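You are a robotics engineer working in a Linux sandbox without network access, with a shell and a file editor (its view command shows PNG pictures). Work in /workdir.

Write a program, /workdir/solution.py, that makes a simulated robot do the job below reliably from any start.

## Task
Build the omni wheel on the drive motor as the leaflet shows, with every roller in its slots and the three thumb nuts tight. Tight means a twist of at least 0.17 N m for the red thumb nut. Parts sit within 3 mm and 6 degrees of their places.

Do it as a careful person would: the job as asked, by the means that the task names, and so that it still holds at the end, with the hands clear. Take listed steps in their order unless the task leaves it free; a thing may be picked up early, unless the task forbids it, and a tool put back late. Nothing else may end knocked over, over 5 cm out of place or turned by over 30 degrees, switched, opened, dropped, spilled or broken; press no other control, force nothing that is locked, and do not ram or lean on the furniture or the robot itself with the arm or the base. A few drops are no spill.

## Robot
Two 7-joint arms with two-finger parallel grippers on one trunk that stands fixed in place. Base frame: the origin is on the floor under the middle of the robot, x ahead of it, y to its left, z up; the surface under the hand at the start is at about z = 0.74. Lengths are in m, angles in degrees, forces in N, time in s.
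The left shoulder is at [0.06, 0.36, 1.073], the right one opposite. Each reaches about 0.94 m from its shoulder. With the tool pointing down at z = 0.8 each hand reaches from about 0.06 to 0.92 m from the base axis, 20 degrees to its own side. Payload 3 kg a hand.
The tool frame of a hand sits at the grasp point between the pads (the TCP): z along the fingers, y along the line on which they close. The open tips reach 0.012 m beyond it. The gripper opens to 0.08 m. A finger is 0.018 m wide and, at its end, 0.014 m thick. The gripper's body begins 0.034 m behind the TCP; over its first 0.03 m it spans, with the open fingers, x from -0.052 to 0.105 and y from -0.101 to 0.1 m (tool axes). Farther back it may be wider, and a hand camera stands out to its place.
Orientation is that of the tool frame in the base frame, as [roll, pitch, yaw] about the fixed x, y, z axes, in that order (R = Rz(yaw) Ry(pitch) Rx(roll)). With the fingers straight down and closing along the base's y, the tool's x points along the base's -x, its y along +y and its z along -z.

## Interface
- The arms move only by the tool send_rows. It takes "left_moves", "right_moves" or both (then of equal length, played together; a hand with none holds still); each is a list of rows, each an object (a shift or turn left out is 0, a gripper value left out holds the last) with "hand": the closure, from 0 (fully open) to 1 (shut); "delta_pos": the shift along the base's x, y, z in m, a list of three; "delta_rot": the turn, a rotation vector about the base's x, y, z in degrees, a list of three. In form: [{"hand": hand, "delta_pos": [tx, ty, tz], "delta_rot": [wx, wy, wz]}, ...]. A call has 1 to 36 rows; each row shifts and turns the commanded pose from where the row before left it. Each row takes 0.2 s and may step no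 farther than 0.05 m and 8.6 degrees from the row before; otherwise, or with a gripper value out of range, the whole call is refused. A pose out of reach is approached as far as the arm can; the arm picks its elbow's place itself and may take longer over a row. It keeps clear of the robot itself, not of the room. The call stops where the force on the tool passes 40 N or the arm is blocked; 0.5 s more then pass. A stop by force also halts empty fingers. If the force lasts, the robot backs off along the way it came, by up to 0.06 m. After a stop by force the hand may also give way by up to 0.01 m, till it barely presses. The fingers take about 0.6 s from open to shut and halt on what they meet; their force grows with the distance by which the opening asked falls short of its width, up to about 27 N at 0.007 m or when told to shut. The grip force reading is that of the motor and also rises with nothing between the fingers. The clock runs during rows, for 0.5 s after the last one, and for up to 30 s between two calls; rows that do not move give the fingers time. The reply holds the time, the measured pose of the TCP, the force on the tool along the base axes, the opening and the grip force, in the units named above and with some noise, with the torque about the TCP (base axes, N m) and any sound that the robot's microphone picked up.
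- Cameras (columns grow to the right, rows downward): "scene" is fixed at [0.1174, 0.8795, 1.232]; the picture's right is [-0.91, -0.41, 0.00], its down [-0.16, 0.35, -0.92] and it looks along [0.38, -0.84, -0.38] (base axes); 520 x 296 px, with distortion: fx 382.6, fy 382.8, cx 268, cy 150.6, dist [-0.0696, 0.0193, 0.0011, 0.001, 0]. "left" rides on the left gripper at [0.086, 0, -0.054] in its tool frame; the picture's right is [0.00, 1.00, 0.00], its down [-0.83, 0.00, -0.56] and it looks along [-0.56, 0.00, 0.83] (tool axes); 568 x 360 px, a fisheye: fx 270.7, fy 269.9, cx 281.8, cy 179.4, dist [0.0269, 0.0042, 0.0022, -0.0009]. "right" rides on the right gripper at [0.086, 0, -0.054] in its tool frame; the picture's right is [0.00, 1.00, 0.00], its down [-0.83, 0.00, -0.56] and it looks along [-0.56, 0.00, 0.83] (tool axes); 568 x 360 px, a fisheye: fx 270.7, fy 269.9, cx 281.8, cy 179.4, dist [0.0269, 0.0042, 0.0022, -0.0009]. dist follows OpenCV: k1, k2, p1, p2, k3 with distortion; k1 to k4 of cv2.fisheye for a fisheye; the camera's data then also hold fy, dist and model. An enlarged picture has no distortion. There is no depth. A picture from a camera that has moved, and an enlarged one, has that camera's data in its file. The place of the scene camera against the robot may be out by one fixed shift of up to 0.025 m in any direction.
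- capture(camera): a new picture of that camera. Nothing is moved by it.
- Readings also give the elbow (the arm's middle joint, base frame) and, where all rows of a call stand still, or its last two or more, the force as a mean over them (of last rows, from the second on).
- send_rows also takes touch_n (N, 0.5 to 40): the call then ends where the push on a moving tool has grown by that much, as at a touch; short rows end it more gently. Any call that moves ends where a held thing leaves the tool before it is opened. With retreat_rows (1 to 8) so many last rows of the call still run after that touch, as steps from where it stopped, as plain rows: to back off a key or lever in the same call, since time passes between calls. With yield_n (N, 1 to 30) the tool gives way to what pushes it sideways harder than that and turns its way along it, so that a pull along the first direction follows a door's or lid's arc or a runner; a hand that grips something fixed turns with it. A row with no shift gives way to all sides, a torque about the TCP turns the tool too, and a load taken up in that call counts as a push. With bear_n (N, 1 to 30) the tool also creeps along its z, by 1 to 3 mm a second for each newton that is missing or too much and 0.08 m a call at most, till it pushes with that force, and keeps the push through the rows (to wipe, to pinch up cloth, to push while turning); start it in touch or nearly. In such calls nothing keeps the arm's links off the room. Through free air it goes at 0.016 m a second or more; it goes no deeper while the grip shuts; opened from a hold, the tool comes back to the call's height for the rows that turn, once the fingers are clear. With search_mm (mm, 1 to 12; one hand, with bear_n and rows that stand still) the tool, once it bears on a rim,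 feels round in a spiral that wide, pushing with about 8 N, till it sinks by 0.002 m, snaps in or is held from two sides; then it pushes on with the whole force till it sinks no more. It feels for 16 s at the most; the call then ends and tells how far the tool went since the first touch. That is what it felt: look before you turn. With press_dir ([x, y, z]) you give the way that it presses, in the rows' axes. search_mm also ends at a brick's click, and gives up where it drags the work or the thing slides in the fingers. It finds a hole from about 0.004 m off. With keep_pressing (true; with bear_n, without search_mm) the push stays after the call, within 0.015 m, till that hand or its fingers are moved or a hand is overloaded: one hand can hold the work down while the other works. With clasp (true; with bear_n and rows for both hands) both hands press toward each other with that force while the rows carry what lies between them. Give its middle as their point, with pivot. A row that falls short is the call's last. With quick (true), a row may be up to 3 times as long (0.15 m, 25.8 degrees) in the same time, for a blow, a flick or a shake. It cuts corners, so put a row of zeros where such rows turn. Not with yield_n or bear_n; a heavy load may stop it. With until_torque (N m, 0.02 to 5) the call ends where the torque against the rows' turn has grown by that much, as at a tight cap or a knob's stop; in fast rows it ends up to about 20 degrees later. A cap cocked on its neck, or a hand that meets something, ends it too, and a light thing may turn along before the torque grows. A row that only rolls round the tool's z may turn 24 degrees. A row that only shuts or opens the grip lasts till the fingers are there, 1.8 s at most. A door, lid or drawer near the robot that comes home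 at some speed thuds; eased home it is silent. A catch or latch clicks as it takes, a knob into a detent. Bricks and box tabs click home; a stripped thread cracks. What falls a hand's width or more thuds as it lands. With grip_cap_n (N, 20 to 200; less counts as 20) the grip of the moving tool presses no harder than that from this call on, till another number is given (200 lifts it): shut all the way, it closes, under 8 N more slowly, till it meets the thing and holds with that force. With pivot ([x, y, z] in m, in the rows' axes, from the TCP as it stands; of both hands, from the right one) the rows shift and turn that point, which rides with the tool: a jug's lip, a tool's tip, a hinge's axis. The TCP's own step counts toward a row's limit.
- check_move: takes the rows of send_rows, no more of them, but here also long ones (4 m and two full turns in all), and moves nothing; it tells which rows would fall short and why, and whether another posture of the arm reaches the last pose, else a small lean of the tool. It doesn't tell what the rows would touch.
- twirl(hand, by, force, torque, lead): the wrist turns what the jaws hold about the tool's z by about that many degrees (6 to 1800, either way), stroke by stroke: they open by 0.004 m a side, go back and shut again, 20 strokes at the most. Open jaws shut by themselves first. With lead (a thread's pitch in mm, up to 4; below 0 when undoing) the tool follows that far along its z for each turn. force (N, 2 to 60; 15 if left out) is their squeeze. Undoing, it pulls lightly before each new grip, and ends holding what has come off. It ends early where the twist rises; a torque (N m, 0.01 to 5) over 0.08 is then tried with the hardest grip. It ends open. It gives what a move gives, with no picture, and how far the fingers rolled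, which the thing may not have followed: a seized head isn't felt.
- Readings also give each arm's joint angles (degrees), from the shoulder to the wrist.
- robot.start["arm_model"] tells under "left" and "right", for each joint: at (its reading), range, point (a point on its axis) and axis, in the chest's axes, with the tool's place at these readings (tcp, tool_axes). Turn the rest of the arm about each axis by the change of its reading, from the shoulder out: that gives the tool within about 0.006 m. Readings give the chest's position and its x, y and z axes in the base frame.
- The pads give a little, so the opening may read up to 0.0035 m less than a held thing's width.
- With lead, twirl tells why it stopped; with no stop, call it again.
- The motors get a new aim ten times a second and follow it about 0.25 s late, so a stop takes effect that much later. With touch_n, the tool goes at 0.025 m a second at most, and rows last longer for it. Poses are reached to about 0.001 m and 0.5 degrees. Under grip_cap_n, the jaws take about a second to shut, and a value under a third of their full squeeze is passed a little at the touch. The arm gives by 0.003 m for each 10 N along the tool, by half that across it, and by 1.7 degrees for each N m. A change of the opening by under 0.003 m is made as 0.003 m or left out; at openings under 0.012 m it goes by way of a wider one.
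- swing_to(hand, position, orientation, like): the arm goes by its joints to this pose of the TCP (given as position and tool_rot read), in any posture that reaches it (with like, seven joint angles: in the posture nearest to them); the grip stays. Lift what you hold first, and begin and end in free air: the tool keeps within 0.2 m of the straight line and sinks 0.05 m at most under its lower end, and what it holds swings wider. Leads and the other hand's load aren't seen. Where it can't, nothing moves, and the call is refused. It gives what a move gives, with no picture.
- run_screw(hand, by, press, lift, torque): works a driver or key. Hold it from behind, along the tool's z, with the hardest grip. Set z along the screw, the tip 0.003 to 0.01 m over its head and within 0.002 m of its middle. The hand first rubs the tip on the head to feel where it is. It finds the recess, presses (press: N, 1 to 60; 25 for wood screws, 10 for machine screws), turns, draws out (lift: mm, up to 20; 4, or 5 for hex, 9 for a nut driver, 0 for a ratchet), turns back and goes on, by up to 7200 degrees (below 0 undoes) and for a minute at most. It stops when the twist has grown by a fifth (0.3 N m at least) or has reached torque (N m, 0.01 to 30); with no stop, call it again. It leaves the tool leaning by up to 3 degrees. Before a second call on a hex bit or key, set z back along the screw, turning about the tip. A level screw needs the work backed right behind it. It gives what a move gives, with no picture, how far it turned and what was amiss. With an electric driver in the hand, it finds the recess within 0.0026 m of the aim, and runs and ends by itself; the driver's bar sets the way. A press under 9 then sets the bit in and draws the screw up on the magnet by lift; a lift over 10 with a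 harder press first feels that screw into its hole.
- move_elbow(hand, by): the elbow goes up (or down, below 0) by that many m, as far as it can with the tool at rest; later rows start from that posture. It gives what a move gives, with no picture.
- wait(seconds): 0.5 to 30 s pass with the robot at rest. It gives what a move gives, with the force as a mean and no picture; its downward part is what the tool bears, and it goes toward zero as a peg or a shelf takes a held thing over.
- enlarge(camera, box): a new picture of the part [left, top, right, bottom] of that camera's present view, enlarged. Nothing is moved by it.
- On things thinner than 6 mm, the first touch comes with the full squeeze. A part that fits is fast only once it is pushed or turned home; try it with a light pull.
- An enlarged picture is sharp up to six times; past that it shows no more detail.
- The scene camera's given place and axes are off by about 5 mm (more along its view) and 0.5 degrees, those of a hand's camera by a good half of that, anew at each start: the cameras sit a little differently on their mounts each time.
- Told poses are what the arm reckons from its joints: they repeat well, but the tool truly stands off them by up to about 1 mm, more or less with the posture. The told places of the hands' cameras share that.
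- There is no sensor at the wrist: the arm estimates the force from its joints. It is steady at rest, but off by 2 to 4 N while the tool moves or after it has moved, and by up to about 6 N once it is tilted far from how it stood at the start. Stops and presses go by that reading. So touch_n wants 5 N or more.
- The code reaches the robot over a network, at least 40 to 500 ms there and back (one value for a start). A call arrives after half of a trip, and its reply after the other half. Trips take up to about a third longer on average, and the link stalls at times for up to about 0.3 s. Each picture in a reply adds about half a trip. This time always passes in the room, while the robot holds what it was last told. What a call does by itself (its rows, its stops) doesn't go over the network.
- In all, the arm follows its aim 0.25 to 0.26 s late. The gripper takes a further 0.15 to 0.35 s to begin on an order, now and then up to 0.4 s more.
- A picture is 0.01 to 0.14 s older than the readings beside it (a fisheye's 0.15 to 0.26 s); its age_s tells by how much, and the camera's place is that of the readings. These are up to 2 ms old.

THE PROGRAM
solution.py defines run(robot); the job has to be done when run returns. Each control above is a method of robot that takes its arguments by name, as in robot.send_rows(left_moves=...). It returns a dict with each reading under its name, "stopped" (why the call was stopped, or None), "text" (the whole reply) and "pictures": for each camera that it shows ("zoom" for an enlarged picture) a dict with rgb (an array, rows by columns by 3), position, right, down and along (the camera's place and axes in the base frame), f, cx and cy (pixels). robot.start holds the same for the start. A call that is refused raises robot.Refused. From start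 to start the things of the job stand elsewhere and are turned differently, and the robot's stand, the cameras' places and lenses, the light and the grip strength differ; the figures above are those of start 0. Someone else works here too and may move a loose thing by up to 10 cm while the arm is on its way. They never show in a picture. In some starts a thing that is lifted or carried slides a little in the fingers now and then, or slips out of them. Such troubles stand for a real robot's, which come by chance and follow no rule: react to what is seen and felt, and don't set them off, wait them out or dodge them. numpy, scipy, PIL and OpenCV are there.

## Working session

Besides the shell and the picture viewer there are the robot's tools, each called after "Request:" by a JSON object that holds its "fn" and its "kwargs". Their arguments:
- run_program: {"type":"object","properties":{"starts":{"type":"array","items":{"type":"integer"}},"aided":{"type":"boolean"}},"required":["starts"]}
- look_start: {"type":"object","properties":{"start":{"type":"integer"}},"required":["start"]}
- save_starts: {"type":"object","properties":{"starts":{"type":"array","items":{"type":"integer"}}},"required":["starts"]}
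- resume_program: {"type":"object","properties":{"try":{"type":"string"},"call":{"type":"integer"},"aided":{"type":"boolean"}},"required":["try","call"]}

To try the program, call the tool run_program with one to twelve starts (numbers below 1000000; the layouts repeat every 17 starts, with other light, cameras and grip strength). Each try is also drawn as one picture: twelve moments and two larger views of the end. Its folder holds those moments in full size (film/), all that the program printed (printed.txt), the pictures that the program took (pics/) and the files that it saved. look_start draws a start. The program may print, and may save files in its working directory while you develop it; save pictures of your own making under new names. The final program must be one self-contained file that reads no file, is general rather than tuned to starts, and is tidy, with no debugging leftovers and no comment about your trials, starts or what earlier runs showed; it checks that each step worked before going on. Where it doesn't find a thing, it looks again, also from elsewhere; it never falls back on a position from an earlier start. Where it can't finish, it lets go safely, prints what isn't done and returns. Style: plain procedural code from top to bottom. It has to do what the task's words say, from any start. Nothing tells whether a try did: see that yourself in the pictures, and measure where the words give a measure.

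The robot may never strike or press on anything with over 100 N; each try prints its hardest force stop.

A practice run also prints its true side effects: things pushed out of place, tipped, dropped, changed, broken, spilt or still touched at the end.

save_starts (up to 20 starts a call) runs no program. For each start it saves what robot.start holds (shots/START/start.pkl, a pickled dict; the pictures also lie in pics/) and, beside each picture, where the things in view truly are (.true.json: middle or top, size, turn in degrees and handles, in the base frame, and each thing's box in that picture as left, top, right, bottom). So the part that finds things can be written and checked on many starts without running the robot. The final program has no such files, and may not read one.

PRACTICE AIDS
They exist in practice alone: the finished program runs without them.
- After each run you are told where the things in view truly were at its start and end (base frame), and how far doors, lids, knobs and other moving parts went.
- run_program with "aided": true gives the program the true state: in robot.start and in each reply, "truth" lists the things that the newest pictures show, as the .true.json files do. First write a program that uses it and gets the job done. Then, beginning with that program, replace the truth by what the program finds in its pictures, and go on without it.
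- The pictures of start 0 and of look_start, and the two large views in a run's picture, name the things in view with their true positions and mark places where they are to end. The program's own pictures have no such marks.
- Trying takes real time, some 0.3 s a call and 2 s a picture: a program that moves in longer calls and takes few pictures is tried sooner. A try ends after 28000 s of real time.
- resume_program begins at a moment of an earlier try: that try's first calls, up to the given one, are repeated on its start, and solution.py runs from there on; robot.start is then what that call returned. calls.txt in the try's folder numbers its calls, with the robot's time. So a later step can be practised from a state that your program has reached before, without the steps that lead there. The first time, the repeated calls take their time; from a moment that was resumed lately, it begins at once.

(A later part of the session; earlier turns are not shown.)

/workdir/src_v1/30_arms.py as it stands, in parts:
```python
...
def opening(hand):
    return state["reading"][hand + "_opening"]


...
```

Request:
{"fn": "run_program", "kwargs": {"starts": [1,3,6,7,9,10,12,14,16,39,47,34], "aided": true}}

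```text
start 1: the program ran to its end; ended at 2538 s after 1603 calls; force stops 0; side effects: none; picture: runs/026_start1/film.png
truly, at the start (base frame, m): drive motor middle [0.611, 0.159, 0.806], turned -90.0 degrees; brass bush middle [0.323, 0.051, 0.762], turned 29.0 degrees; grey star plate middle [0.402, 0.346, 0.746], turned -81.0 degrees; orange star plate middle [0.587, 0.356, 0.754], turned -100.0 degrees; white star plate middle [0.438, 0.573, 0.744], turned 160.0 degrees; clamp ring middle [0.346, 0.138, 0.743], turned 11.0 degrees; blue roller middle [0.46, 0.203, 0.752], turned 131.0 degrees; blue roller middle [0.392, -0.166, 0.752], turned 5.0 degrees; blue roller middle [0.407, 0.024, 0.752], turned 1.0 degrees; blue roller middle [0.349, -0.038, 0.752], turned -11.0 degrees; blue roller middle [0.55, -0.313, 0.752], turned 8.0 degrees; blue roller middle [0.53, -0.039, 0.758], turned -115.0 degrees; blue roller middle [0.486, 0.062, 0.752], turned 51.0 degrees; blue roller middle [0.647, 0.036, 0.752], turned 125.0 degrees; blue roller middle [0.47, 0.132, 0.752], turned 145.0 degrees; blue roller middle [0.351, -0.101, 0.752], turned -144.0 degrees
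truly, at the end (base frame, m): drive motor middle [0.611, 0.158, 0.806], turned -93.0 degrees; brass bush middle [0.61, 0.158, 0.828], turned -1.0 degrees; grey star plate middle [0.611, 0.158, 0.812], turned -92.0 degrees; orange star plate middle [0.611, 0.158, 0.832], turned 148.0 degrees; white star plate middle [0.611, 0.158, 0.849], turned 88.0 degrees; clamp ring middle [0.611, 0.157, 0.857], turned 28.0 degrees; blue roller middle [0.555, 0.129, 0.814], turned 118.0 degrees; blue roller middle [0.666, 0.188, 0.814], turned 118.0 degrees; blue roller middle [0.609, 0.096, 0.814], turned -2.0 degrees; blue roller middle [0.557, 0.191, 0.814], turned 58.0 degrees; blue roller middle [0.548, 0.16, 0.842], turned 88.0 degrees; blue roller middle [0.663, 0.125, 0.814], turned -122.0 degrees; blue roller middle [0.644, 0.211, 0.842], turned -32.0 degrees; blue roller middle [0.64, 0.103, 0.842], turned -152.0 degrees; blue roller middle [0.613, 0.221, 0.814], turned -2.0 degrees; blue roller middle [0.578, 0.105, 0.842], turned 148.0 degrees

start 3: the program ran to its end; ended at 2755 s after 2162 calls; force stops 6, the hardest at 208 N; side effects: ow nut2 on the floor; picture: runs/026_start3/film.png
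truly, at the start (base frame, m): drive motor middle [0.456, 0.016, 0.806], turned -92.0 degrees; brass bush middle [0.312, 0.325, 0.762], turned -90.0 degrees; grey star plate middle [0.309, 0.195, 0.746], turned -86.0 degrees; orange star plate middle [0.504, 0.214, 0.754], turned -179.0 degrees; white star plate middle [0.42, 0.459, 0.744], turned -7.0 degrees; clamp ring middle [0.288, -0.038, 0.743], turned -106.0 degrees; blue roller middle [0.441, -0.304, 0.758], turned 5.0 degrees; blue roller middle [0.265, -0.128, 0.752], turned 39.0 degrees; blue roller middle [0.374, -0.287, 0.758], turned 107.0 degrees; blue roller middle [0.453, -0.465, 0.752], turned 74.0 degrees; blue roller middle [0.32, -0.349, 0.752], turned -11.0 degrees; blue roller middle [0.256, -0.386, 0.752], turned -87.0 degrees; blue roller middle [0.217, 0.046, 0.752], turned 180.0 degrees; blue roller middle [0.305, -0.277, 0.752], turned 60.0 degrees; blue roller middle [0.489, -0.21, 0.758], turned 3.0 degrees; blue roller middle [0.568, -0.157, 0.752], turned -84.0 degrees
truly, at the end (base frame, m): drive motor middle [0.452, 0.056, 0.813], turned 173.0 degrees; grey star plate middle [0.445, 0.057, 0.813], turned 88.0 degrees; orange star plate middle [0.426, 0.058, 0.816], turned 88.0 degrees; white star plate middle [0.406, 0.063, 0.819], turned -101.0 degrees; clamp ring middle [0.399, 0.064, 0.821], turned 177.0 degrees; blue roller middle [0.418, 0.12, 0.817], turned -166.0 degrees; blue roller middle [0.441, 0.003, 0.845], turned 70.0 degrees; blue roller middle [0.432, 0.003, 0.783], turned -82.0 degrees; blue roller middle [0.42, 0.029, 0.872], turned -102.0 degrees; blue roller middle [0.426, 0.091, 0.87], turned 86.0 degrees; blue roller middle [0.454, 0.111, 0.843],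 turned -82.0 degrees; blue roller middle [0.434, 0.057, 0.752], turned -97.0 degrees; blue roller middle [0.445, 0.111, 0.781], turned -110.0 degrees; blue roller middle [0.452, 0.057, 0.876], turned 83.0 degrees; blue roller middle [0.409, -0.003, 0.818], turned 1.0 degrees; red thumb nut middle [0.384, -0.519, 0.748], turned -119.0 degrees
Not done

start 6: the program ran to its end; ended at 4452 s after 3336 calls; force stops 0; side effects: none; picture: runs/026_start6/film.png
truly, at the start (base frame, m): drive motor middle [0.537, -0.02, 0.806], turned -80.0 degrees; brass bush middle [0.684, -0.016, 0.762], turned 161.0 degrees; grey star plate middle [0.371, 0.229, 0.746], turned 3.0 degrees; orange star plate middle [0.554, 0.182, 0.754], turned -103.0 degrees; white star plate middle [0.577, 0.414, 0.744], turned -137.0 degrees; clamp ring middle [0.354, -0.059, 0.743], turned -74.0 degrees; blue roller middle [0.312, -0.09, 0.755], turned -135.0 degrees; blue roller middle [0.383, 0.094, 0.752], turned 151.0 degrees; blue roller middle [0.666, -0.268, 0.752], turned 84.0 degrees; blue roller middle [0.396, -0.271, 0.752], turned 104.0 degrees; blue roller middle [0.423, -0.181, 0.752], turned 10.0 degrees; blue roller middle [0.397, -0.388, 0.752], turned 16.0 degrees; blue roller middle [0.304, -0.233, 0.752], turned -80.0 degrees; blue roller middle [0.407, -0.052, 0.754], turned 1.0 degrees; blue roller middle [0.571, -0.233, 0.758], turned 0.0 degrees; blue roller middle [0.353, -0.183, 0.752], turned 100.0 degrees
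truly, at the end (base frame, m): drive motor middle [0.536, -0.02, 0.806], turned -81.0 degrees; brass bush middle [0.537, -0.021, 0.828], turned -41.0 degrees; grey star plate middle [0.537, -0.021, 0.812], turned -140.0 degrees; orange star plate middle [0.537, -0.021, 0.832], turned -140.0 degrees; white star plate middle [0.537, -0.021, 0.849], turned 160.0 degrees; clamp ring middle [0.537, -0.021, 0.857], turned -80.0 degrees; blue roller middle [0.598, -0.01, 0.842], turned -80.0 degrees; blue roller middle [0.489, -0.061, 0.814], turned 130.0 degrees; blue roller middle [0.548, -0.082, 0.814], turned 10.0 degrees; blue roller middle [0.578, -0.068, 0.842], turned 40.0 degrees; blue roller middle [0.477, 0.0, 0.814], turned -110.0 degrees; blue roller middle [0.558, 0.039, 0.842], turned 160.0 degrees; blue roller middle [0.496, 0.027, 0.842], turned -140.0 degrees; blue roller middle [0.516, -0.08, 0.842], turned 160.0 degrees; blue roller middle [0.525, 0.041, 0.814], turned 10.0 degrees; blue roller middle [0.475, -0.032, 0.842], turned 100.0 degrees
Not done

start 7: the program ran to its end; ended at 2115 s after 1209 calls; force stops 0; side effects: none; picture: runs/026_start7/film.png
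truly, at the start (base frame, m): drive motor middle [0.494, -0.029, 0.806], turned 87.0 degrees; brass bush middle [0.338, 0.025, 0.762], turned -147.0 degrees; grey star plate middle [0.387, 0.171, 0.746], turned -121.0 degrees; orange star plate middle [0.579, 0.147, 0.754], turned 178.0 degrees; white star plate middle [0.535, 0.378, 0.744], turned 167.0 degrees; clamp ring middle [0.333, -0.213, 0.743], turned -178.0 degrees; blue roller middle [0.625, -0.04, 0.752], turned -20.0 degrees; blue roller middle [0.443, -0.353, 0.754], turned 164.0 degrees; blue roller middle [0.52, -0.531, 0.752], turned 138.0 degrees; blue roller middle [0.354, -0.348, 0.752], turned 104.0 degrees; blue roller middle [0.65, -0.396, 0.752], turned 64.0 degrees; blue roller middle [0.423, -0.27, 0.752], turned -15.0 degrees; blue roller middle [0.531, -0.278, 0.758], turned -27.0 degrees; blue roller middle [0.33, -0.054, 0.752], turned -101.0 degrees; blue roller middle [0.429, -0.508, 0.752], turned -133.0 degrees; blue roller middle [0.543, -0.189, 0.758], turned -74.0 degrees
truly, at the end (base frame, m): drive motor middle [0.494, -0.03, 0.806], turned 86.0 degrees; brass bush middle [0.494, -0.03, 0.828], turned -175.0 degrees; grey star plate middle [0.494, -0.03, 0.812], turned 26.0 degrees; orange star plate middle [0.494, -0.03, 0.832], turned 146.0 degrees; white star plate middle [0.494, -0.03, 0.849], turned 146.0 degrees; clamp ring middle [0.494, -0.031, 0.857], turned 146.0 degrees; blue roller middle [0.431, -0.027, 0.842], turned -94.0 degrees; blue roller middle [0.459, -0.083, 0.842], turned 146.0 degrees; blue roller middle [0.497, 0.032, 0.814], turned 176.0 degrees; blue roller middle [0.529, 0.022, 0.842], turned 146.0 degrees; blue roller middle [0.437, -0.058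, 0.814], turned 116.0 degrees; blue roller middle [0.466, 0.026, 0.842], turned 26.0 degrees; blue roller middle [0.489, -0.093, 0.814], turned -4.0 degrees; blue roller middle [0.545, -0.065, 0.814], turned -124.0 degrees; blue roller middle [0.441, 0.004, 0.814], turned -124.0 degrees; blue roller middle [0.556, -0.035, 0.842], turned -94.0 degrees
Not done

start 9: the program ran to its end; ended at 1078 s after 694 calls; force stops 0; side effects: none; picture: runs/026_start9/film.png
truly, at the start (base frame, m): drive motor middle [0.549, 0.058, 0.806], turned -77.0 degrees; brass bush middle [0.392, 0.097, 0.762], turned 75.0 degrees; grey star plate middle [0.339, 0.227, 0.746], turned -86.0 degrees; orange star plate middle [0.534, 0.296, 0.754], turned -93.0 degrees; white star plate middle [0.346, 0.436, 0.744], turned 17.0 degrees; clamp ring middle [0.305, 0.009, 0.743], turned -76.0 degrees; blue roller middle [0.639, -0.396, 0.752], turned -34.0 degrees; blue roller middle [0.418, -0.02, 0.752], turned 30.0 degrees; blue roller middle [0.542, -0.226, 0.758], turned 102.0 degrees; blue roller middle [0.291, -0.058, 0.752], turned 22.0 degrees; blue roller middle [0.279, -0.098, 0.752], turned -79.0 degrees; blue roller middle [0.423, -0.297, 0.758], turned -73.0 degrees; blue roller middle [0.355, -0.082, 0.752], turned -152.0 degrees; blue roller middle [0.62, -0.264, 0.752], turned 151.0 degrees; blue roller middle [0.382, 0.017, 0.752], turned 99.0 degrees; blue roller middle [0.552, -0.024, 0.752], turned -5.0 degrees
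truly, at the end (base frame, m): drive motor middle [0.549, 0.058, 0.806], turned -77.0 degrees; brass bush middle [0.55, 0.057, 0.828], turned 66.0 degrees; grey star plate middle [0.549, 0.057, 0.812], turned -138.0 degrees; orange star plate middle [0.549, 0.057, 0.832], turned -138.0 degrees; white star plate middle [0.346, 0.436, 0.744], turned 17.0 degrees; clamp ring middle [0.305, 0.009, 0.743], turned -76.0 degrees; blue roller middle [0.562, -0.004, 0.814], turned 12.0 degrees; blue roller middle [0.656, -0.075, 0.752], turned 66.0 degrees; blue roller middle [0.596, 0.099, 0.814], turned 132.0 degrees; blue roller middle [0.569, 0.117, 0.842], turned -18.0 degrees; blue roller middle [0.488, 0.044, 0.842], turned -78.0 degrees; blue roller middle [0.611, 0.07, 0.842], turned -78.0 degrees; blue roller middle [0.489, 0.077, 0.814], turned -108.0 degrees; blue roller middle [0.536, 0.119, 0.814], turned -169.0 degrees; blue roller middle [0.529, -0.002, 0.842], turned -18.0 degrees; blue roller middle [0.507, 0.104, 0.842], turned 42.0 degrees
Not done

start 10: the program ran to its end; ended at 1998 s after 1294 calls; force stops 0; side effects: none; picture: runs/026_start10/film.png
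truly, at the start (base frame, m): drive motor middle [0.509, 0.04, 0.806], turned 62.0 degrees; brass bush middle [0.393, 0.119, 0.762], turned 88.0 degrees; grey star plate middle [0.315, 0.26, 0.746], turned -138.0 degrees; orange star plate middle [0.517, 0.236, 0.754], turned -98.0 degrees; white star plate middle [0.525, 0.532, 0.744], turned -114.0 degrees; clamp ring middle [0.326, -0.002, 0.743], turned -78.0 degrees; blue roller middle [0.271, 0.09, 0.752], turned 157.0 degrees; blue roller middle [0.307, -0.312, 0.752], turned -104.0 degrees; blue roller middle [0.596, -0.27, 0.752], turned -113.0 degrees; blue roller middle [0.326, -0.005, 0.755], turned -63.0 degrees; blue roller middle [0.287, -0.099, 0.752], turned -19.0 degrees; blue roller middle [0.331, -0.384, 0.752], turned -174.0 degrees; blue roller middle [0.487, -0.317, 0.758], turned -68.0 degrees; blue roller middle [0.339, -0.31, 0.752], turned 97.0 degrees; blue roller middle [0.301, -0.165, 0.752], turned 140.0 degrees; blue roller middle [0.601, -0.105, 0.752], turned 99.0 degrees
truly, at the end (base frame, m): drive motor middle [0.508, 0.04, 0.806], turned 61.0 degrees; brass bush middle [0.508, 0.04, 0.828], turned 99.0 degrees; grey star plate middle [0.508, 0.04, 0.812], turned -179.0 degrees; orange star plate middle [0.508, 0.041, 0.832], turned -119.0 degrees; white star plate middle [0.508, 0.041, 0.849], turned -179.0 degrees; clamp ring middle [0.508, 0.04, 0.857], turned -59.0 degrees; blue roller middle [0.453, 0.071, 0.842], turned 61.0 degrees; blue roller middle [0.563, 0.011, 0.842], turned -119.0 degrees; blue roller middle [0.445, 0.039, 0.814], turned -89.0 degrees; blue roller middle [0.537, 0.095, 0.814], turned -29.0 degrees; blue roller middle [0.541, -0.013, 0.814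], turned 31.0 degrees; blue roller middle [0.507, 0.103, 0.842], turned 1.0 degrees; blue roller middle [0.477, -0.015, 0.814], turned -29.0 degrees; blue roller middle [0.455, 0.008, 0.842], turned 121.0 degrees; blue roller middle [0.561, 0.074, 0.842], turned 121.0 degrees; blue roller middle [0.57, 0.042, 0.814], turned 91.0 degrees
Not done

start 12: the program ran to its end; ended at 1340 s after 782 calls; force stops 0; side effects: none; picture: runs/026_start12/film.png
truly, at the start (base frame, m): drive motor middle [0.419, 0.102, 0.806], turned -89.0 degrees; brass bush middle [0.527, 0.167, 0.762], turned -37.0 degrees; grey star plate middle [0.298, 0.317, 0.746], turned -91.0 degrees; orange star plate middle [0.516, 0.299, 0.754], turned -175.0 degrees; white star plate middle [0.346, 0.513, 0.744], turned 35.0 degrees; clamp ring middle [0.27, 0.162, 0.743], turned -107.0 degrees; blue roller middle [0.398, -0.407, 0.752], turned 164.0 degrees; blue roller middle [0.302, 0.014, 0.752], turned 55.0 degrees; blue roller middle [0.344, 0.013, 0.752], turned -121.0 degrees; blue roller middle [0.572, -0.068, 0.752], turned 72.0 degrees; blue roller middle [0.256, -0.255, 0.752], turned -36.0 degrees; blue roller middle [0.657, -0.191, 0.752], turned -62.0 degrees; blue roller middle [0.224, -0.101, 0.752], turned -99.0 degrees; blue roller middle [0.253, 0.19, 0.759], turned 36.0 degrees; blue roller middle [0.422, -0.265, 0.758], turned 120.0 degrees; blue roller middle [0.501, -0.198, 0.758], turned -178.0 degrees
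truly, at the end (base frame, m): drive motor middle [0.419, 0.102, 0.806], turned -89.0 degrees; brass bush middle [0.419, 0.102, 0.828], turned -3.0 degrees; grey star plate middle [0.419, 0.102, 0.812], turned -89.0 degrees; orange star plate middle [0.419, 0.102, 0.832], turned -149.0 degrees; white star plate middle [0.346, 0.513, 0.744], turned 35.0 degrees; clamp ring middle [0.478, 0.447, 0.743], turned -60.0 degrees; blue roller middle [0.45, 0.048, 0.842], turned -149.0 degrees; blue roller middle [0.364, 0.133, 0.814], turned -119.0 degrees; blue roller middle [0.387, 0.156, 0.842], turned 31.0 degrees; blue roller middle [0.474, 0.071, 0.814], turned 60.0 degrees; blue roller middle [0.388, 0.048, 0.842], turned -29.0 degrees; blue roller middle [0.523, 0.144, 0.752], turned 4.0 degrees; blue roller middle [0.45, 0.157, 0.842], turned -29.0 degrees; blue roller middle [0.482, 0.103, 0.842], turned 90.0 degrees; blue roller middle [0.365, 0.07, 0.814], turned 121.0 degrees; blue roller middle [0.42, 0.039, 0.814], turned -179.0 degrees
Not done

start 14: the program ran to its end; ended at 4627 s after 3381 calls; force stops 0; side effects: none; picture: runs/026_start14/film.png
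truly, at the start (base frame, m): drive motor middle [0.468, 0.076, 0.806], turned -7.0 degrees; brass bush middle [0.317, -0.088, 0.762], turned -131.0 degrees; grey star plate middle [0.339, 0.25, 0.746], turned -78.0 degrees; orange star plate middle [0.546, 0.26, 0.754], turned -9.0 degrees; white star plate middle [0.403, 0.446, 0.744], turned -94.0 degrees; clamp ring middle [0.305, 0.077, 0.743], turned -90.0 degrees; blue roller middle [0.421, -0.255, 0.758], turned -137.0 degrees; blue roller middle [0.293, -0.306, 0.752], turned 67.0 degrees; blue roller middle [0.363, -0.416, 0.752], turned 59.0 degrees; blue roller middle [0.678, -0.401, 0.752], turned -69.0 degrees; blue roller middle [0.271, -0.183, 0.752], turned 99.0 degrees; blue roller middle [0.521, -0.443, 0.752], turned -13.0 degrees; blue roller middle [0.676, -0.215, 0.752], turned -57.0 degrees; blue roller middle [0.62, 0.061, 0.752], turned 41.0 degrees; blue roller middle [0.429, -0.16, 0.758], turned 103.0 degrees; blue roller middle [0.304, 0.072, 0.755], turned -141.0 degrees
truly, at the end (base frame, m): drive motor middle [0.468, 0.076, 0.806], turned -6.0 degrees; brass bush middle [0.469, 0.075, 0.828], turned -55.0 degrees; grey star plate middle [0.468, 0.075, 0.812], turned -126.0 degrees; orange star plate middle [0.468, 0.075, 0.832], turned -66.0 degrees; white star plate middle [0.468, 0.075, 0.849], turned -126.0 degrees; clamp ring middle [0.468, 0.075, 0.857], turned -66.0 degrees; blue roller middle [0.417, 0.111, 0.842], turned -126.0 degrees; blue roller middle [0.474, 0.138, 0.842], turned -6.0 degrees; blue roller middle [0.525, 0.101, 0.842], turned 114.0 degrees; blue roller middle [0.495, 0.019, 0.814], turned 24.0 degrees; blue roller middle [0.411, 0.049, 0.842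], turned 115.0 degrees; blue roller middle [0.531, 0.07, 0.814], turned 85.0 degrees; blue roller middle [0.504, 0.127, 0.814], turned -36.0 degrees; blue roller middle [0.442, 0.132, 0.814], turned 24.0 degrees; blue roller middle [0.406, 0.081, 0.814], turned 85.0 degrees; blue roller middle [0.52, 0.04, 0.842], turned -125.0 degrees
Not done

start 16: the program ran to its end; ended at 1971 s after 1330 calls; force stops 0; side effects: none; picture: runs/026_start16/film.png
truly, at the start (base frame, m): drive motor middle [0.52, -0.006, 0.806], turned -97.0 degrees; brass bush middle [0.368, 0.055, 0.762], turned 17.0 degrees; grey star plate middle [0.396, 0.207, 0.746], turned -86.0 degrees; orange star plate middle [0.575, 0.205, 0.754], turned -86.0 degrees; white star plate middle [0.569, 0.416, 0.744], turned -167.0 degrees; clamp ring middle [0.356, -0.033, 0.743], turned -82.0 degrees; blue roller middle [0.406, -0.122, 0.752], turned -172.0 degrees; blue roller middle [0.552, -0.212, 0.758], turned -92.0 degrees; blue roller middle [0.639, -0.051, 0.752], turned 86.0 degrees; blue roller middle [0.429, -0.437, 0.752], turned -31.0 degrees; blue roller middle [0.708, -0.281, 0.752], turned -144.0 degrees; blue roller middle [0.685, -0.387, 0.752], turned 39.0 degrees; blue roller middle [0.571, -0.143, 0.758], turned 0.0 degrees; blue roller middle [0.646, -0.198, 0.752], turned -178.0 degrees; blue roller middle [0.339, -0.174, 0.752], turned 75.0 degrees; blue roller middle [0.408, -0.221, 0.752], turned 141.0 degrees
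truly, at the end (base frame, m): drive motor middle [0.521, -0.006, 0.806], turned -98.0 degrees; brass bush middle [0.521, -0.006, 0.828], turned -23.0 degrees; grey star plate middle [0.521, -0.005, 0.812], turned -158.0 degrees; orange star plate middle [0.521, -0.005, 0.832], turned -98.0 degrees; white star plate middle [0.521, -0.005, 0.849], turned 142.0 degrees; clamp ring middle [0.521, -0.005, 0.857], turned -38.0 degrees; blue roller middle [0.471, 0.033, 0.814], turned -128.0 degrees; blue roller middle [0.463, -0.029, 0.814], turned -68.0 degrees; blue roller middle [0.579, 0.018, 0.814], turned 112.0 degrees; blue roller middle [0.497, 0.053, 0.842], turned 22.0 degrees; blue roller middle [0.583, -0.015, 0.842], turned -98.0 degrees; blue roller middle [0.459, 0.003, 0.842], turned 82.0 degrees; blue roller middle [0.512, -0.068, 0.814], turned -8.0 degrees; blue roller middle [0.545, -0.063, 0.842], turned -158.0 degrees; blue roller middle [0.559, 0.044, 0.842], turned 142.0 degrees; blue roller middle [0.483, -0.055, 0.842], turned 142.0 degrees

start 39: the program ran to its end; ended at 5710 s after 3028 calls; force stops 0; side effects: ow roller2 on the floor; picture: runs/026_start39/film.png
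truly, at the start (base frame, m): drive motor middle [0.421, 0.057, 0.806], turned -88.0 degrees; brass bush middle [0.301, 0.118, 0.762], turned -112.0 degrees; grey star plate middle [0.3, 0.235, 0.746], turned -98.0 degrees; orange star plate middle [0.482, 0.282, 0.754], turned -93.0 degrees; white star plate middle [0.505, 0.477, 0.744], turned -30.0 degrees; clamp ring middle [0.269, 0.017, 0.743], turned -81.0 degrees; blue roller middle [0.266, -0.2, 0.752], turned 140.0 degrees; blue roller middle [0.337, -0.262, 0.752], turned 110.0 degrees; blue roller middle [0.212, -0.125, 0.752], turned -106.0 degrees; blue roller middle [0.564, -0.127, 0.752], turned 87.0 degrees; blue roller middle [0.234, -0.266, 0.752], turned -18.0 degrees; blue roller middle [0.302, -0.328, 0.752], turned 179.0 degrees; blue roller middle [0.287, -0.06, 0.752], turned -130.0 degrees; blue roller middle [0.368, -0.145, 0.758], turned -81.0 degrees; blue roller middle [0.34, 0.027, 0.752], turned -107.0 degrees; blue roller middle [0.297, -0.14, 0.752], turned 174.0 degrees
truly, at the end (base frame, m): drive motor middle [0.421, 0.057, 0.806], turned -88.0 degrees; brass bush middle [0.421, 0.057, 0.828], turned -144.0 degrees; grey star plate middle [0.421, 0.057, 0.812], turned -88.0 degrees; orange star plate middle [0.421, 0.057, 0.832], turned -148.0 degrees; white star plate middle [0.505, 0.477, 0.744], turned -30.0 degrees; clamp ring middle [0.268, 0.019, 0.743], turned -79.0 degrees; blue roller middle [0.477, 0.028, 0.814], turned 62.0 degrees; blue roller middle [1.675, -0.893, 0.012], turned -171.0 degrees; blue roller middle [0.419, 0.12, 0.814], turned 2.0 degrees; blue roller middle [0.475, 0.09, 0.814], turned 122.0 degrees; blue roller middle [0.451, 0.112, 0.842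], turned -28.0 degrees; blue roller middle [0.392, 0.002, 0.842], turned 152.0 degrees; blue roller middle [0.454, 0.003, 0.842], turned -148.0 degrees; blue roller middle [0.484, 0.058, 0.842], turned 92.0 degrees; blue roller middle [0.368, 0.023, 0.814], turned -58.0 degrees; blue roller middle [0.365, 0.086, 0.814], turned -118.0 degrees
Not done

start 47: the program ran to its end; ended at 4194 s after 2529 calls; force stops 0; side effects: none; picture: runs/026_start47/film.png
truly, at the start (base frame, m): drive motor middle [0.43, 0.163, 0.806], turned -88.0 degrees; brass bush middle [0.218, 0.452, 0.762], turned 40.0 degrees; grey star plate middle [0.28, 0.325, 0.746], turned 85.0 degrees; orange star plate middle [0.482, 0.396, 0.754], turned -114.0 degrees; white star plate middle [0.368, 0.621, 0.744], turned -173.0 degrees; clamp ring middle [0.27, 0.12, 0.743], turned -78.0 degrees; blue roller middle [0.264, 0.205, 0.752], turned -23.0 degrees; blue roller middle [0.504, 0.009, 0.758], turned 177.0 degrees; blue roller middle [0.237, 0.114, 0.759], turned 132.0 degrees; blue roller middle [0.303, 0.013, 0.752], turned 101.0 degrees; blue roller middle [0.217, -0.03, 0.752], turned -95.0 degrees; blue roller middle [0.403, 0.034, 0.758], turned 3.0 degrees; blue roller middle [0.267, -0.107, 0.752], turned 161.0 degrees; blue roller middle [0.244, -0.21, 0.752], turned 85.0 degrees; blue roller middle [0.544, -0.043, 0.752], turned -7.0 degrees; blue roller middle [0.431, -0.123, 0.758], turned 109.0 degrees
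truly, at the end (base frame, m): drive motor middle [0.429, 0.162, 0.806], turned -88.0 degrees; brass bush middle [0.429, 0.162, 0.828], turned -27.0 degrees; grey star plate middle [0.429, 0.163, 0.812], turned 92.0 degrees; orange star plate middle [0.429, 0.163, 0.832], turned -88.0 degrees; white star plate middle [0.429, 0.163, 0.849], turned 92.0 degrees; clamp ring middle [0.429, 0.162, 0.857], turned -88.0 degrees; blue roller middle [0.492, 0.165, 0.842], turned -88.0 degrees; blue roller middle [0.484, 0.133, 0.814], turned -118.0 degrees; blue roller middle [0.4, 0.107, 0.842], turned -28.0 degrees; blue roller middle [0.426, 0.225, 0.814], turned 2.0 degrees; blue roller middle [0.459, 0.218, 0.842], turned -28.0 degrees; blue roller middle [0.431, 0.1, 0.814], turned 2.0 degrees; blue roller middle [0.463, 0.109, 0.842], turned -148.0 degrees; blue roller middle [0.367, 0.16, 0.842], turned 92.0 degrees; blue roller middle [0.395, 0.215, 0.842], turned 32.0 degrees; blue roller middle [0.376, 0.129, 0.814], turned 122.0 degrees
Not done

start 34: the program ran to its end; ended at 5049 s after 2275 calls; force stops 0; side effects: none; picture: runs/026_start34/film.png
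truly, at the start (base frame, m): drive motor middle [0.417, -0.052, 0.806], turned 175.0 degrees; brass bush middle [0.368, -0.184, 0.762], turned 55.0 degrees; grey star plate middle [0.321, 0.15, 0.746], turned -38.0 degrees; orange star plate middle [0.53, 0.125, 0.754], turned -98.0 degrees; white star plate middle [0.548, 0.357, 0.744], turned -75.0 degrees; clamp ring middle [0.288, -0.197, 0.743], turned 88.0 degrees; blue roller middle [0.631, -0.28, 0.752], turned 177.0 degrees; blue roller middle [0.266, -0.249, 0.754], turned 85.0 degrees; blue roller middle [0.343, -0.297, 0.752], turned 123.0 degrees; blue roller middle [0.514, -0.537, 0.752], turned -105.0 degrees; blue roller middle [0.54, -0.309, 0.758], turned -91.0 degrees; blue roller middle [0.661, -0.402, 0.752], turned -141.0 degrees; blue roller middle [0.608, -0.1, 0.752], turned -145.0 degrees; blue roller middle [0.369, -0.465, 0.752], turned -18.0 degrees; blue roller middle [0.29, -0.036, 0.752], turned -110.0 degrees; blue roller middle [0.575, -0.528, 0.752], turned 48.0 degrees
truly, at the end (base frame, m): drive motor middle [0.417, -0.052, 0.806], turned 175.0 degrees; brass bush middle [0.417, -0.052, 0.828], turned 77.0 degrees; grey star plate middle [0.416, -0.053, 0.812], turned -66.0 degrees; orange star plate middle [0.481, 0.02, 0.808], turned -128.0 degrees; white star plate middle [0.548, 0.357, 0.744], turned -75.0 degrees; clamp ring middle [0.288, -0.197, 0.743], turned 88.0 degrees; blue roller middle [0.591, -0.284, 0.752], turned -152.0 degrees; blue roller middle [0.266, -0.249, 0.754], turned 85.0 degrees; blue roller middle [0.343, -0.297, 0.752], turned 123.0 degrees; blue roller middle [0.38, -0.105, 0.814], turned -36.0 degrees; blue roller middle [0.442, -0.111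, 0.814], turned -156.0 degrees; blue roller middle [0.479, -0.059, 0.814], turned -96.0 degrees; blue roller middle [0.353, -0.047, 0.814], turned -96.0 degrees; blue roller middle [0.369, -0.465, 0.752], turned -18.0 degrees; blue roller middle [0.29, -0.036, 0.752], turned -110.0 degrees; blue roller middle [0.453, -0.002, 0.814], turned 144.0 degrees
Not done
```

```bash
cd /workdir && cat > tmp/ls2.sh <<'EOF'
#!/bin/sh
# story of a stress run: $1 run, $2 lines
grep -E "INJECTED|PERCHED|ASIDE [a-z]|TROUBLE|CRASH|  !|PRESS_HOME|DONE|SEARCH|PICK red|${3:-zzzz}" /workdir/runs/$1/log.txt | grep -v "injected drop" | grep -v "heard: thud$" | sed -E 's/the force on the tool changed by.*/touch/; s/ star plate//; s/blue roller/roller/; s/red thumb //; s/  +/ /g; s/TROUBLE Trying again: /T: /; s/(PICK.* d [0-9]+ lean [0-9]+).*/\1/; s/ opening.*//; s/^ *[0-9.]+ //' | awk '{k=$0; sub(/^c[0-9]+ /,"",k); if (k==p) n++; else {if(n)print "   x" n; n=0; print}; p=k}' | cut -c1-130 | head -${2:-40}
EOF
chmod +x tmp/ls2.sh; for s in 3 1 16; do echo "== $s"; tmp/ls2.sh 026_start$s 48; done
```

```text
== 3
c37 SEARCH
c79 PICK-ASIDE nut right cost 1.75 [577.3 12.5 756.2] d 121 lean 7
c128 INJECTED grey at [407.4 159.5 934. ] d 151
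c129 SEARCH
c268 INJECTED roller at [ 555.1 -263.5 908.2] d 296
c269 SEARCH
c321 INJECTED roller at [439. -28. 921.4] d 47
c322 SEARCH
c524 ! send_rows stopped in row 4 (right hand): the held thing left the tool; the commanded pose is now the measured one | 
c524 T: the roller slipped out of the fingers
c525 SEARCH
c591 PICK-ASIDE roller left cost 2.55 [430.9 -91.8 752.5] d 111 lean 21
c692 T: the fingers met something over the clamp ring
c693 SEARCH
c728 PICK nut right cost 2.53 [ 655.8 -247.2 760.2] d 330 lean 0
c750 INJECTED nut at [465.8 -19.1 921. ] d 36
c751 SEARCH
c793 PERCHED nut [486.1 -37.4 876.8] lean 0
c793 PICK nut right cost 0.67 [486.1 -37.4 876.8] d 61 lean 0
c812 INJECTED nut at [437.8 25.4 925.2] d 21
c813 SEARCH
c909 PICK nut right cost 1.97 [ 595.9 -380.7 757.7] d 421 lean 0
c916 T: the nut is not where it was
c917 SEARCH
c1011 PICK nut right cost 1.91 [ 559. -450. 761.7] d 477 lean 0
c1030 INJECTED nut at [ 573.2 -162.8 901.8] d 213
c1031 SEARCH
c1127 PICK nut right cost 1.93 [ 582.9 -220.5 759.5] d 268 lean 0
c1172 ! send_rows stopped in row 7 (right hand): the force on the tool passed its limit at 40 N (the readings are from after the s
c1173 ! send_rows | stops so far: 1, the hardest at 40 N
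   x1
c1175 ! wait | stops so far: 1, the hardest at 40 N
c1177 ! send_rows | stops so far: 1, the hardest at 40 N
   x4
c1182 ! wait | stops so far: 1, the hardest at 40 N
c1184 ! send_rows | stops so far: 1, the hardest at 40 N
   x4
c1189 ! wait | stops so far: 1, the hardest at 40 N
c1191 ! send_rows | stops so far: 1, the hardest at 40 N
   x1
c1193 ! send_rows stopped in row 9 (right hand): the held thing left the tool; the commanded pose is now the measured one | stops 
c1194 ! send_rows | stops so far: 1, the hardest at 40 N
   x1
c1196 ! wait | stops so far: 1, the hardest at 40 N
c1198 ! send_rows | stops so far: 1, the hardest at 40 N
   x4
c1203 ! wait | stops so far: 1, the hardest at 40 N
c1205 ! send_rows | stops so far: 1, the hardest at 40 N
== 1
c35 SEARCH
c80 PICK-ASIDE roller right cost 1.87 [647.4 37.4 752.5] d 127 lean 13
c154 ! send_rows stopped in row 4 (left hand): the held thing left the tool; the commanded pose is now the measured one | 
c154 T: the roller slipped out of the fingers
c155 SEARCH
c338 ! send_rows stopped in row 4 (left hand): the held thing left the tool; the commanded pose is now the measured one | 
c338 T: the orange slipped out of the fingers
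c339 SEARCH
c361 ! send_rows stopped in row 4 (left hand): the held thing left the tool; the commanded pose is now the measured one | 
c361 T: the orange slipped out of the fingers
c362 SEARCH
c387 INJECTED orange at [622.4 272. 965.5] d 114
c387 SEARCH
c433 T: the orange is not seen in its place
c438 PRESS_HOME
   x2
c496 T: the orange does not go down
c526 ! send_rows stopped in row 4 (left hand): the held thing left the tool; the commanded pose is now the measured one | 
c526 T: the roller slipped out of the fingers
c527 SEARCH
c538 T: the roller is not where it was
c539 SEARCH
c688 PICK-ASIDE roller right cost 1.79 [488.5 58.9 752.5] d 159 lean 0
c778 T: the white is not seen in its place
c782 PRESS_HOME
c828 PICK nut left cost 2.03 [452.1 -71.7 756.1] d 280 lean 0
c847 INJECTED nut at [604.1 115.3 919.5] d 44
c848 SEARCH
c852 PICK nut left cost 1.83 [461.9 59.4 760.2] d 179 lean 0
c1008 PICK nut left cost 2.47 [727.5 -70. 757.5] d 256 lean 12
c1027 INJECTED nut at [633.8 171.1 923.5] d 27
c1028 SEARCH
c1055 PERCHED nut [666.1 151.6 877.1] lean 0
c1055 PICK nut right cost 0.81 [666.1 151.6 877.1] d 56 lean 7
c1059 T: the nut is not where it was
c1059 SEARCH
c1089 PERCHED nut [666.1 151.7 877. ] lean 0
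c1089 PICK nut right cost 1.19 [666.1 151.7 877. ] d 56 lean 12
c1093 T: the nut is not where it was
c1093 SEARCH
c1123 PERCHED nut [665.9 151.5 877.2] lean 0
c1123 PICK nut left cost 1.21 [665.9 151.5 877.2] d 55 lean 0
c1132 T: the nut is not where it was
c1132 SEARCH
c1136 PERCHED nut [663.7 150.4 876.6] lean 49
c1136 PICK nut left cost 1.32 [663.7 150.4 876.6] d 53 lean 27
c1167 T: the nut is not seen in its place
c1171 PICK nut left cost 0.40 [636.5 172. 882.2] d 29 lean 0
== 16
c35 SEARCH
c69 INJECTED brass bush at [488. 12.7 941.6] d 37
c70 SEARCH
c90 INJECTED brass bush at [ 488. 30.6 1025.8] d 48
c90 SEARCH
c94 PICK-ASIDE orange left cost 2.76 [575.3 205.1 768. ] d 217 lean 14
c118 PICK-ASIDE brass bush left cost 5.68 [542.6 106.9 752.4] d 114 lean 22
c167 PICK-ASIDE roller left cost 1.41 [638.5 -50.7 752.5] d 127 lean 0
c214 INJECTED grey at [453.4 108.9 927.6] d 133
c215 SEARCH
c716 PICK nut left cost 2.44 [ 330. -106.5 757.5] d 215 lean 0
c851 PICK nut right cost 2.62 [ 509.5 -457.7 756. ] d 455 lean 0
c996 PICK nut right cost 2.70 [ 361.3 -346.3 756. ] d 376 lean 15
c1015 INJECTED nut at [ 454.6 -283.2 889.9] d 285
c1016 SEARCH
c1020 PICK nut right cost 2.22 [ 437.1 -301.6 756. ] d 307 lean 0
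c1039 INJECTED nut at [517.9 -40.8 921.6] d 35
c1040 SEARCH
c1044 PERCHED nut [517. -71.9 876.8] lean 0
c1044 PICK nut right cost 0.72 [517. -71.9 876.8] d 66 lean 0
c1060 INJECTED nut at [517.5 -34.7 922.5] d 29
c1061 SEARCH
c1065 PERCHED nut [520.2 -73.2 860.8] lean 180
c1065 PICK-ASIDE nut right cost 3.42 [520.2 -73.2 860.8] d 67 lean 50
c1069 T: the nut is not where it was
c1069 SEARCH
c1073 PERCHED nut [516.8 -75. 860.8] lean 179
c1073 PICK-ASIDE nut right cost 3.52 [516.8 -75. 860.8] d 69 lean 50
c1077 T: the nut is not where it was
c1077 SEARCH
c1081 PERCHED nut [519.6 -74.4 860.8] lean 180
c1081 PICK-ASIDE nut right cost 3.51 [519.6 -74.4 860.8] d 69 lean 50
c1103 PICK nut right cost 4.68 [ 393.5 -288.3 753.4] d 310 lean 17
c1107 T: there is no room to grip the nut that way
c1108 PICK nut right cost 4.30 [ 392. -287.4 751. ] d 310 lean 6
c1327 DONE [520.8 -5.7 740. ] -98.3
```

```bash
cd /workdir && awk '$2>="c1127" && length($2)==5' runs/026_start3/log.txt | grep -v "stops so far: [0-9]*, the hardest at [0-9]* N$" | sed -E 's/red thumb //; s/  +/ /g; s/\{.until_torque.: ([0-9.]+)\}/T\1/' | cut -c1-150 | head -60; grep -E "force on the tool passed|blocked|TROUBLE" runs/026_start3/log.txt | tail -n +12 | sed -E 's/\(the readings.*\| / /; s/  +/ /g' | cut -c1-170 | head -30
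```

```text
1479.4 c1127 note v205 lacking [('red', 1)] loose 2
1479.4 c1127 thing lean 0 penalty 0.0
1479.4 c1127 PICK nut right cost 1.93 [ 582.9 -220.5 759.5] d 268 lean 0 yaw 15 w 0.024 [ 15. 32. 0. 127. 0. 21. -0.]
1487.4 c1131 fit v206 nut q=0.92 [ 0.3 -2. -4.5] mm [ 0.7 -1.4 1.6] deg
1491.0 c1134 fit v207 nut q=0.98 [-0.3 -0.6 0.8] mm [-0.6 1.5 0.1] deg
1493.5 c1135 feel [-0. 0.7 -0.1] mm [ 0.2 -0.2 0.3] deg F [0.3, 0.8, 0.5]
1496.9 c1139 shut 0.0224 40.7 [1.1, -0.6, 0.6]
1502.2 c1144 fit v208 nut q=1.00 [ 1.5 -0.9 0.1] mm [-0.3 0.1 0. ] deg
1502.2 c1144 fit v208 clamp ring q=0.97 [ 0.2 -0.6 -0.3] mm [ 0.2 -0.2 0.5] deg
1504.4 c1147 fit v209 nut q=1.00 [-0.1 -0.1 0.1] mm [-0. 0.1 -0. ] deg
1505.9 c1148 feel [0.7 0.5 0.6] mm [-0.3 -0.1 0.2] deg F [0.8, -0.3, 0.4]
1509.3 c1152 feel [-0. 0.7 0.8] mm [ 0.3 -0.4 0.2] deg F [-0.3, 0.5, 4.0]
1509.3 c1152 lowered load-seat [-0. 0.7 0.8] mm [ 0.3 -0.4 0.2] deg held [-0.4 -0.5 0. ] mm [ 0. 0.4 -0.1] deg
1513.8 c1157 fit v210 nut q=0.87 [-0. 1. -0.4] mm [ 0.6 -0.5 0. ] deg
1513.8 c1157 TIGHTEN
1519.5 c1162 fit v211 nut q=0.93 [-0.9 1. -0. ] mm [-0.2 -0.1 0. ] deg
1523.1 c1163 feel [-0.6 -0.1 0.1] mm [-0.1 0.1 0. ] deg F [1.2, -0.6, -0.2]
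1524.1 c1164 shut 0.0227 40.6 [1.2, -0.6, -0.1]
1524.1 c1164 nut z 142.2 right [ 32. 16. 15. 129. -7. 36. -140.]
1531.2 c1169 fit v212 nut q=0.95 [ 0.1 0.5 -0. ] mm [-0.2 -0.1 -0. ] deg
1533.2 c1171 shut 0.0229 41.0 [0.3, -2.6, 0.8]
1533.2 c1171 nut z 142.2 right [ 28. 16. 18. 129. -9. 36. -136.]
1539.7 c1176 fit v213 nut q=0.96 [-4.7 2.1 0.2] mm [-0.1 -0.1 -5.8] deg
1542.5 c1178 shut 0.0231 41.3 [1.3, -1.9, -0.1]
1542.5 c1178 nut z 142.4 right [ 27. 16. 20. 130. -9. 35. -140.]
1549.6 c1183 fit v214 nut q=0.98 [-0.8 -0.2 -1.1] mm [-0.1 -0.1 0. ] deg
1551.5 c1185 shut 0.0227 40.6 [-0.5, -4.4, 1.7]
1551.5 c1185 nut z 141.3 right [ 24. 16. 23. 130. -11. 35. -136.]
1559.0 c1190 fit v215 nut q=0.96 [-0. 0.1 -0.5] mm [-0.1 -0.1 0. ] deg
1561.1 c1192 shut 0.0231 41.1 [0.9, -1.6, 0.7]
1561.1 c1192 nut z 140.8 right [ 24. 17. 22. 130. -11. 35. -140.]
1568.4 c1197 fit v216 nut q=0.96 [ 0. -0.2 -0.4] mm [-0.2 -0.2 0. ] deg
1570.0 c1198 feel [-0.1 0.4 -0. ] mm [-0.1 -0.2 -0. ] deg F [0.5, -0.4, 0.9]
1571.1 c1199 shut 0.0227 40.9 [2.8, -2.5, 0.2]
1571.1 c1199 nut z 140.3 right [ 27. 16. 20. 130. -9. 35. -139.]
1578.7 c1204 fit v217 nut q=0.95 [ 0.1 0.3 -0.4] mm [-0.1 -0.1 0. ] deg
1580.6 c1206 shut 0.0227 40.6 [0.9, -2.6, 0.7]
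1580.6 c1206 nut z 139.9 right [ 24. 17. 23. 130. -11. 35. -135.]
1587.7 c1211 fit v218 nut q=0.95 [ 0.4 -0.2 -0.7] mm [-0.3 -0.1 -0. ] deg
1589.5 c1212 feel [-0.3 -0.3 0.3] mm [-0.1 -0.2 -0. ] deg F [0.7, -0.6, 0.0]
1590.8 c1213 shut 0.0227 41.0 [0.6, -0.9, -0.1]
1590.8 c1213 nut z 139.2 right [ 26. 16. 20. 130. -10. 35. -105.]
1597.5 c1218 fit v219 nut q=0.95 [-0.3 -0.2 -0.4] mm [-0.2 -0.2 -0. ] deg
1599.1 c1219 feel [-0. -0.3 -0. ] mm [ 0. -0.1 -0. ] deg F [1.4, 0.1, -0.1]
1600.2 c1220 shut 0.0231 41.2 [1.7, -1.1, 0.5]
1600.2 c1220 nut z 138.8 right [ 21. 17. 25. 130. -13. 35. -138.]
1607.4 c1225 fit v220 nut q=0.95 [-0.6 -0.3 -0.4] mm [-0.2 -0.2 0. ] deg
1608.9 c1226 feel [ 0.4 0. -0.2] mm [-0.1 -0.2 -0. ] deg F [0.3, -0.2, -0.4]
1610.1 c1227 shut 0.0231 41.4 [2.0, -2.2, 0.4]
1610.1 c1227 nut z 138.4 right [ 21. 17. 26. 130. -13. 35. -137.]
1616.6 c1232 fit v221 nut q=0.98 [ 0.9 -0.5 -0.4] mm [-0.2 0.1 -0. ] deg
1617.9 c1233 feel TOUCH [ 3. 0.7 10.4] mm [-0. -1.2 0. ] deg F [0.4, -0.9, 1.1]
1618.7 c1234 TROUBLE Trying again: the fingers met something over the nut
1620.2 c1235 CHECK_WHEEL
1624.9 c1239 fit v222 clamp ring q=0.87 [ 0.4 -0.3 -0.4] mm [ 0.8 0.1 -0.5] deg
1624.9 c1239 fit v222 nut q=0.41 [-1.8 0.3 7.9] mm [-5. 1.1 -0. ] deg
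1624.9 c1239 fit v222 nut q=0.40 [-0.5 -0.9 4.6] mm [-2.7 2.5 0. ] deg
1624.9 c1239 fit v222 nut q=0.85 [-0.7 -1.1 2.2] mm [-1.7 -0.7 0.1] deg
1624.9 c1239 TIGHTEN
1632.8 c1244 fit v223 nut q=0.94 [-1.2 0.2 0. ] mm [-0.2 -0.1 0. ] deg
1593.1 c1214 ! send_rows stopped in row 9 (right hand): the force on the tool passed its limit at 40 N stops so far: 3, the hardest at 42 N
1602.9 c1221 ! send_rows stopped in row 9 (right hand): the force on the tool passed its limit at 40 N stops so far: 4, the hardest at 42 N
1615.5 c1230 ! send_rows stopped in row 6 (right hand): the force on the tool passed its limit at 40 N stops so far: 5, the hardest at 42 N
1618.7 c1234 TROUBLE Trying again: the fingers met something over the nut
1667.5 c1269 ! send_rows stopped in row 1 (right hand): the force on the tool passed its limit at 208 N heard: thud / stops so far: 6, the hardest at 208 N
1668.8 c1270 TROUBLE Trying again: the fingers met something over the nut
1698.2 c1295 TROUBLE Trying again: the motor was not found again
1724.2 c1319 TROUBLE Trying again: the motor was not found again
1750.5 c1343 TROUBLE Trying again: the motor was not found again
1780.8 c1367 TROUBLE Trying again: the motor was not found again
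1813.5 c1391 TROUBLE Trying again: the motor was not found again
1850.3 c1415 TROUBLE Trying again: the motor was not found again
1877.5 c1439 TROUBLE Trying again: the motor was not found again
1903.4 c1463 TROUBLE Trying again: the motor was not found again
1928.2 c1487 TROUBLE Trying again: the motor was not found again
1957.3 c1511 TROUBLE Trying again: the motor was not found again
1989.9 c1535 TROUBLE Trying again: the motor was not found again
2027.4 c1559 TROUBLE Trying again: the motor was not found again
2065.4 c1583 TROUBLE Trying again: the motor was not found again
2091.8 c1607 TROUBLE Trying again: the motor was not found again
2116.7 c1631 TROUBLE Trying again: the motor was not found again
2143.0 c1655 TROUBLE Trying again: the motor was not found again
2170.3 c1679 TROUBLE Trying again: the motor was not found again
2204.1 c1703 TROUBLE Trying again: the motor was not found again
2230.3 c1727 TROUBLE Trying again: the motor was not found again
2254.3 c1751 TROUBLE Trying again: the motor was not found again
2278.8 c1775 TROUBLE Trying again: the motor was not found again
2306.7 c1799 TROUBLE Trying again: the motor was not found again
2334.3 c1823 TROUBLE Trying again: the motor was not found again
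2372.2 c1847 TROUBLE Trying again: the motor was not found again
```

```bash
cd /workdir && awk '$2>="c1239" && $2<="c1296" && length($2)==5' runs/026_start3/log.txt | grep -v "| stops so far: [0-9]*, the hardest at [0-9]* N$" | sed -E 's/red thumb //; s/  +/ /g; s/\{.until_torque.: ([0-9.]+)\}/T\1/' | cut -c1-150 | head -40; cat tmp/sh.py; python3 tmp/sh.py 026_start3 211 212 213 221 222 227
```

```text
1624.9 c1239 fit v222 clamp ring q=0.87 [ 0.4 -0.3 -0.4] mm [ 0.8 0.1 -0.5] deg
1624.9 c1239 fit v222 nut q=0.41 [-1.8 0.3 7.9] mm [-5. 1.1 -0. ] deg
1624.9 c1239 fit v222 nut q=0.40 [-0.5 -0.9 4.6] mm [-2.7 2.5 0. ] deg
1624.9 c1239 fit v222 nut q=0.85 [-0.7 -1.1 2.2] mm [-1.7 -0.7 0.1] deg
1624.9 c1239 TIGHTEN
1632.8 c1244 fit v223 nut q=0.94 [-1.2 0.2 0. ] mm [-0.2 -0.1 0. ] deg
1636.5 c1245 feel [-0.2 0.1 0.3] mm [-0.3 0.3 0.4] deg F [0.1, 0.0, 0.2]
1637.6 c1246 shut 0.0227 41.0 [1.0, -2.3, 0.4]
1637.6 c1246 nut z 138.0 right [ 37. 16. 10. 130. -5. 35. -142.]
1640.1 c1247 roll -42 T0.23 free turned 40
1642.2 c1248 roll -140 T0.4 STOP turned 90
1646.2 c1252 fit v224 nut q=0.96 [ 0.2 -0.1 -0.2] mm [-0.1 -0.1 -0. ] deg
1648.2 c1254 shut 0.0227 41.2 [1.0, 0.2, -0.5]
1648.2 c1254 nut z 137.8 right [ 35. 16. 11. 130. -5. 34. -139.]
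1650.2 c1255 roll -42 T0.23 free turned 40
1651.9 c1256 roll -140 T0.4 STOP turned 61
1655.9 c1260 fit v225 nut q=0.96 [ 0.1 0. -0.2] mm [-0.2 -0.1 -0. ] deg
1657.9 c1262 shut 0.0231 41.1 [-0.9, -1.7, 1.5]
1657.9 c1262 nut z 137.6 right [ 33. 16. 14. 130. -7. 35. -140.]
1660.3 c1263 roll -42 T0.23 free turned 39
1662.1 c1264 roll -140 T0.4 STOP turned 68
1666.1 c1268 fit v226 nut q=0.95 [-0. 0.1 -0.6] mm [-0.1 -0.1 0. ] deg
1667.5 c1269 ! send_rows stopped in row 1 (right hand): the force on the tool passed its limit at 208 N (the readings are from after the stop); the co
1668.8 c1270 ! send_rows | heard: thud / stops so far: 6, the hardest at 208 N
1668.8 c1270 TROUBLE Trying again: the fingers met something over the nut
1670.2 c1271 CHECK_WHEEL
1674.5 c1275 fit v227 clamp ring q=0.26 [-1.6 0.8 -0.6] mm [ 0. 0.1 -1. ] deg
1685.5 c1283 fit v229 clamp ring q=0.24 [-1.1 0.4 -1.2] mm [-0.1 -0. 2. ] deg
1693.9 c1291 fit v231 clamp ring q=0.26 [-0.9 1.2 2.8] mm [-0. 0.1 1.3] deg
1698.2 c1295 TROUBLE Trying again: the motor was not found again
1698.2 c1295 CHECK_WHEEL
# usage: sh.py run n n n ... [-r raw] : views with fits overlaid
import sys,os
exec(open('/workdir/tmp/common.py').read())
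args=[a for a in sys.argv[1:] if not a.startswith('-')]
SH={s['name']:s for s in SHAPES+(MOTOR,)}
ims=[];run=None
for a in args:
    if not a.isdigit(): run=a; continue
    n=int(a); v=loadview(run,n); im=v['rgb'].copy()
    fn=f'/workdir/runs/{run}/f{n:03d}.pkl'
    if os.path.exists(fn) and '-r' not in sys.argv:
        f=open(fn,'rb')
        while True:
            try: name,g,p,q=pickle.load(f)
            except EOFError: break
            for pose,col in ((g,(0,255,0)),(p,(255,0,255))):
                if col[1] and '-g' not in sys.argv: continue
                pts=SH[name]['outline'](placed(inverse(pose),v['pose'][0]))[0]
                overlay(v,placed(pose,pts),im=im,col=col)
    cv2.putText(im,f'{run} v{n}',(5,18),0,0.55,(255,255,0),2); ims.append(im)
save(ims,'m1',min(3,len(ims)))
```

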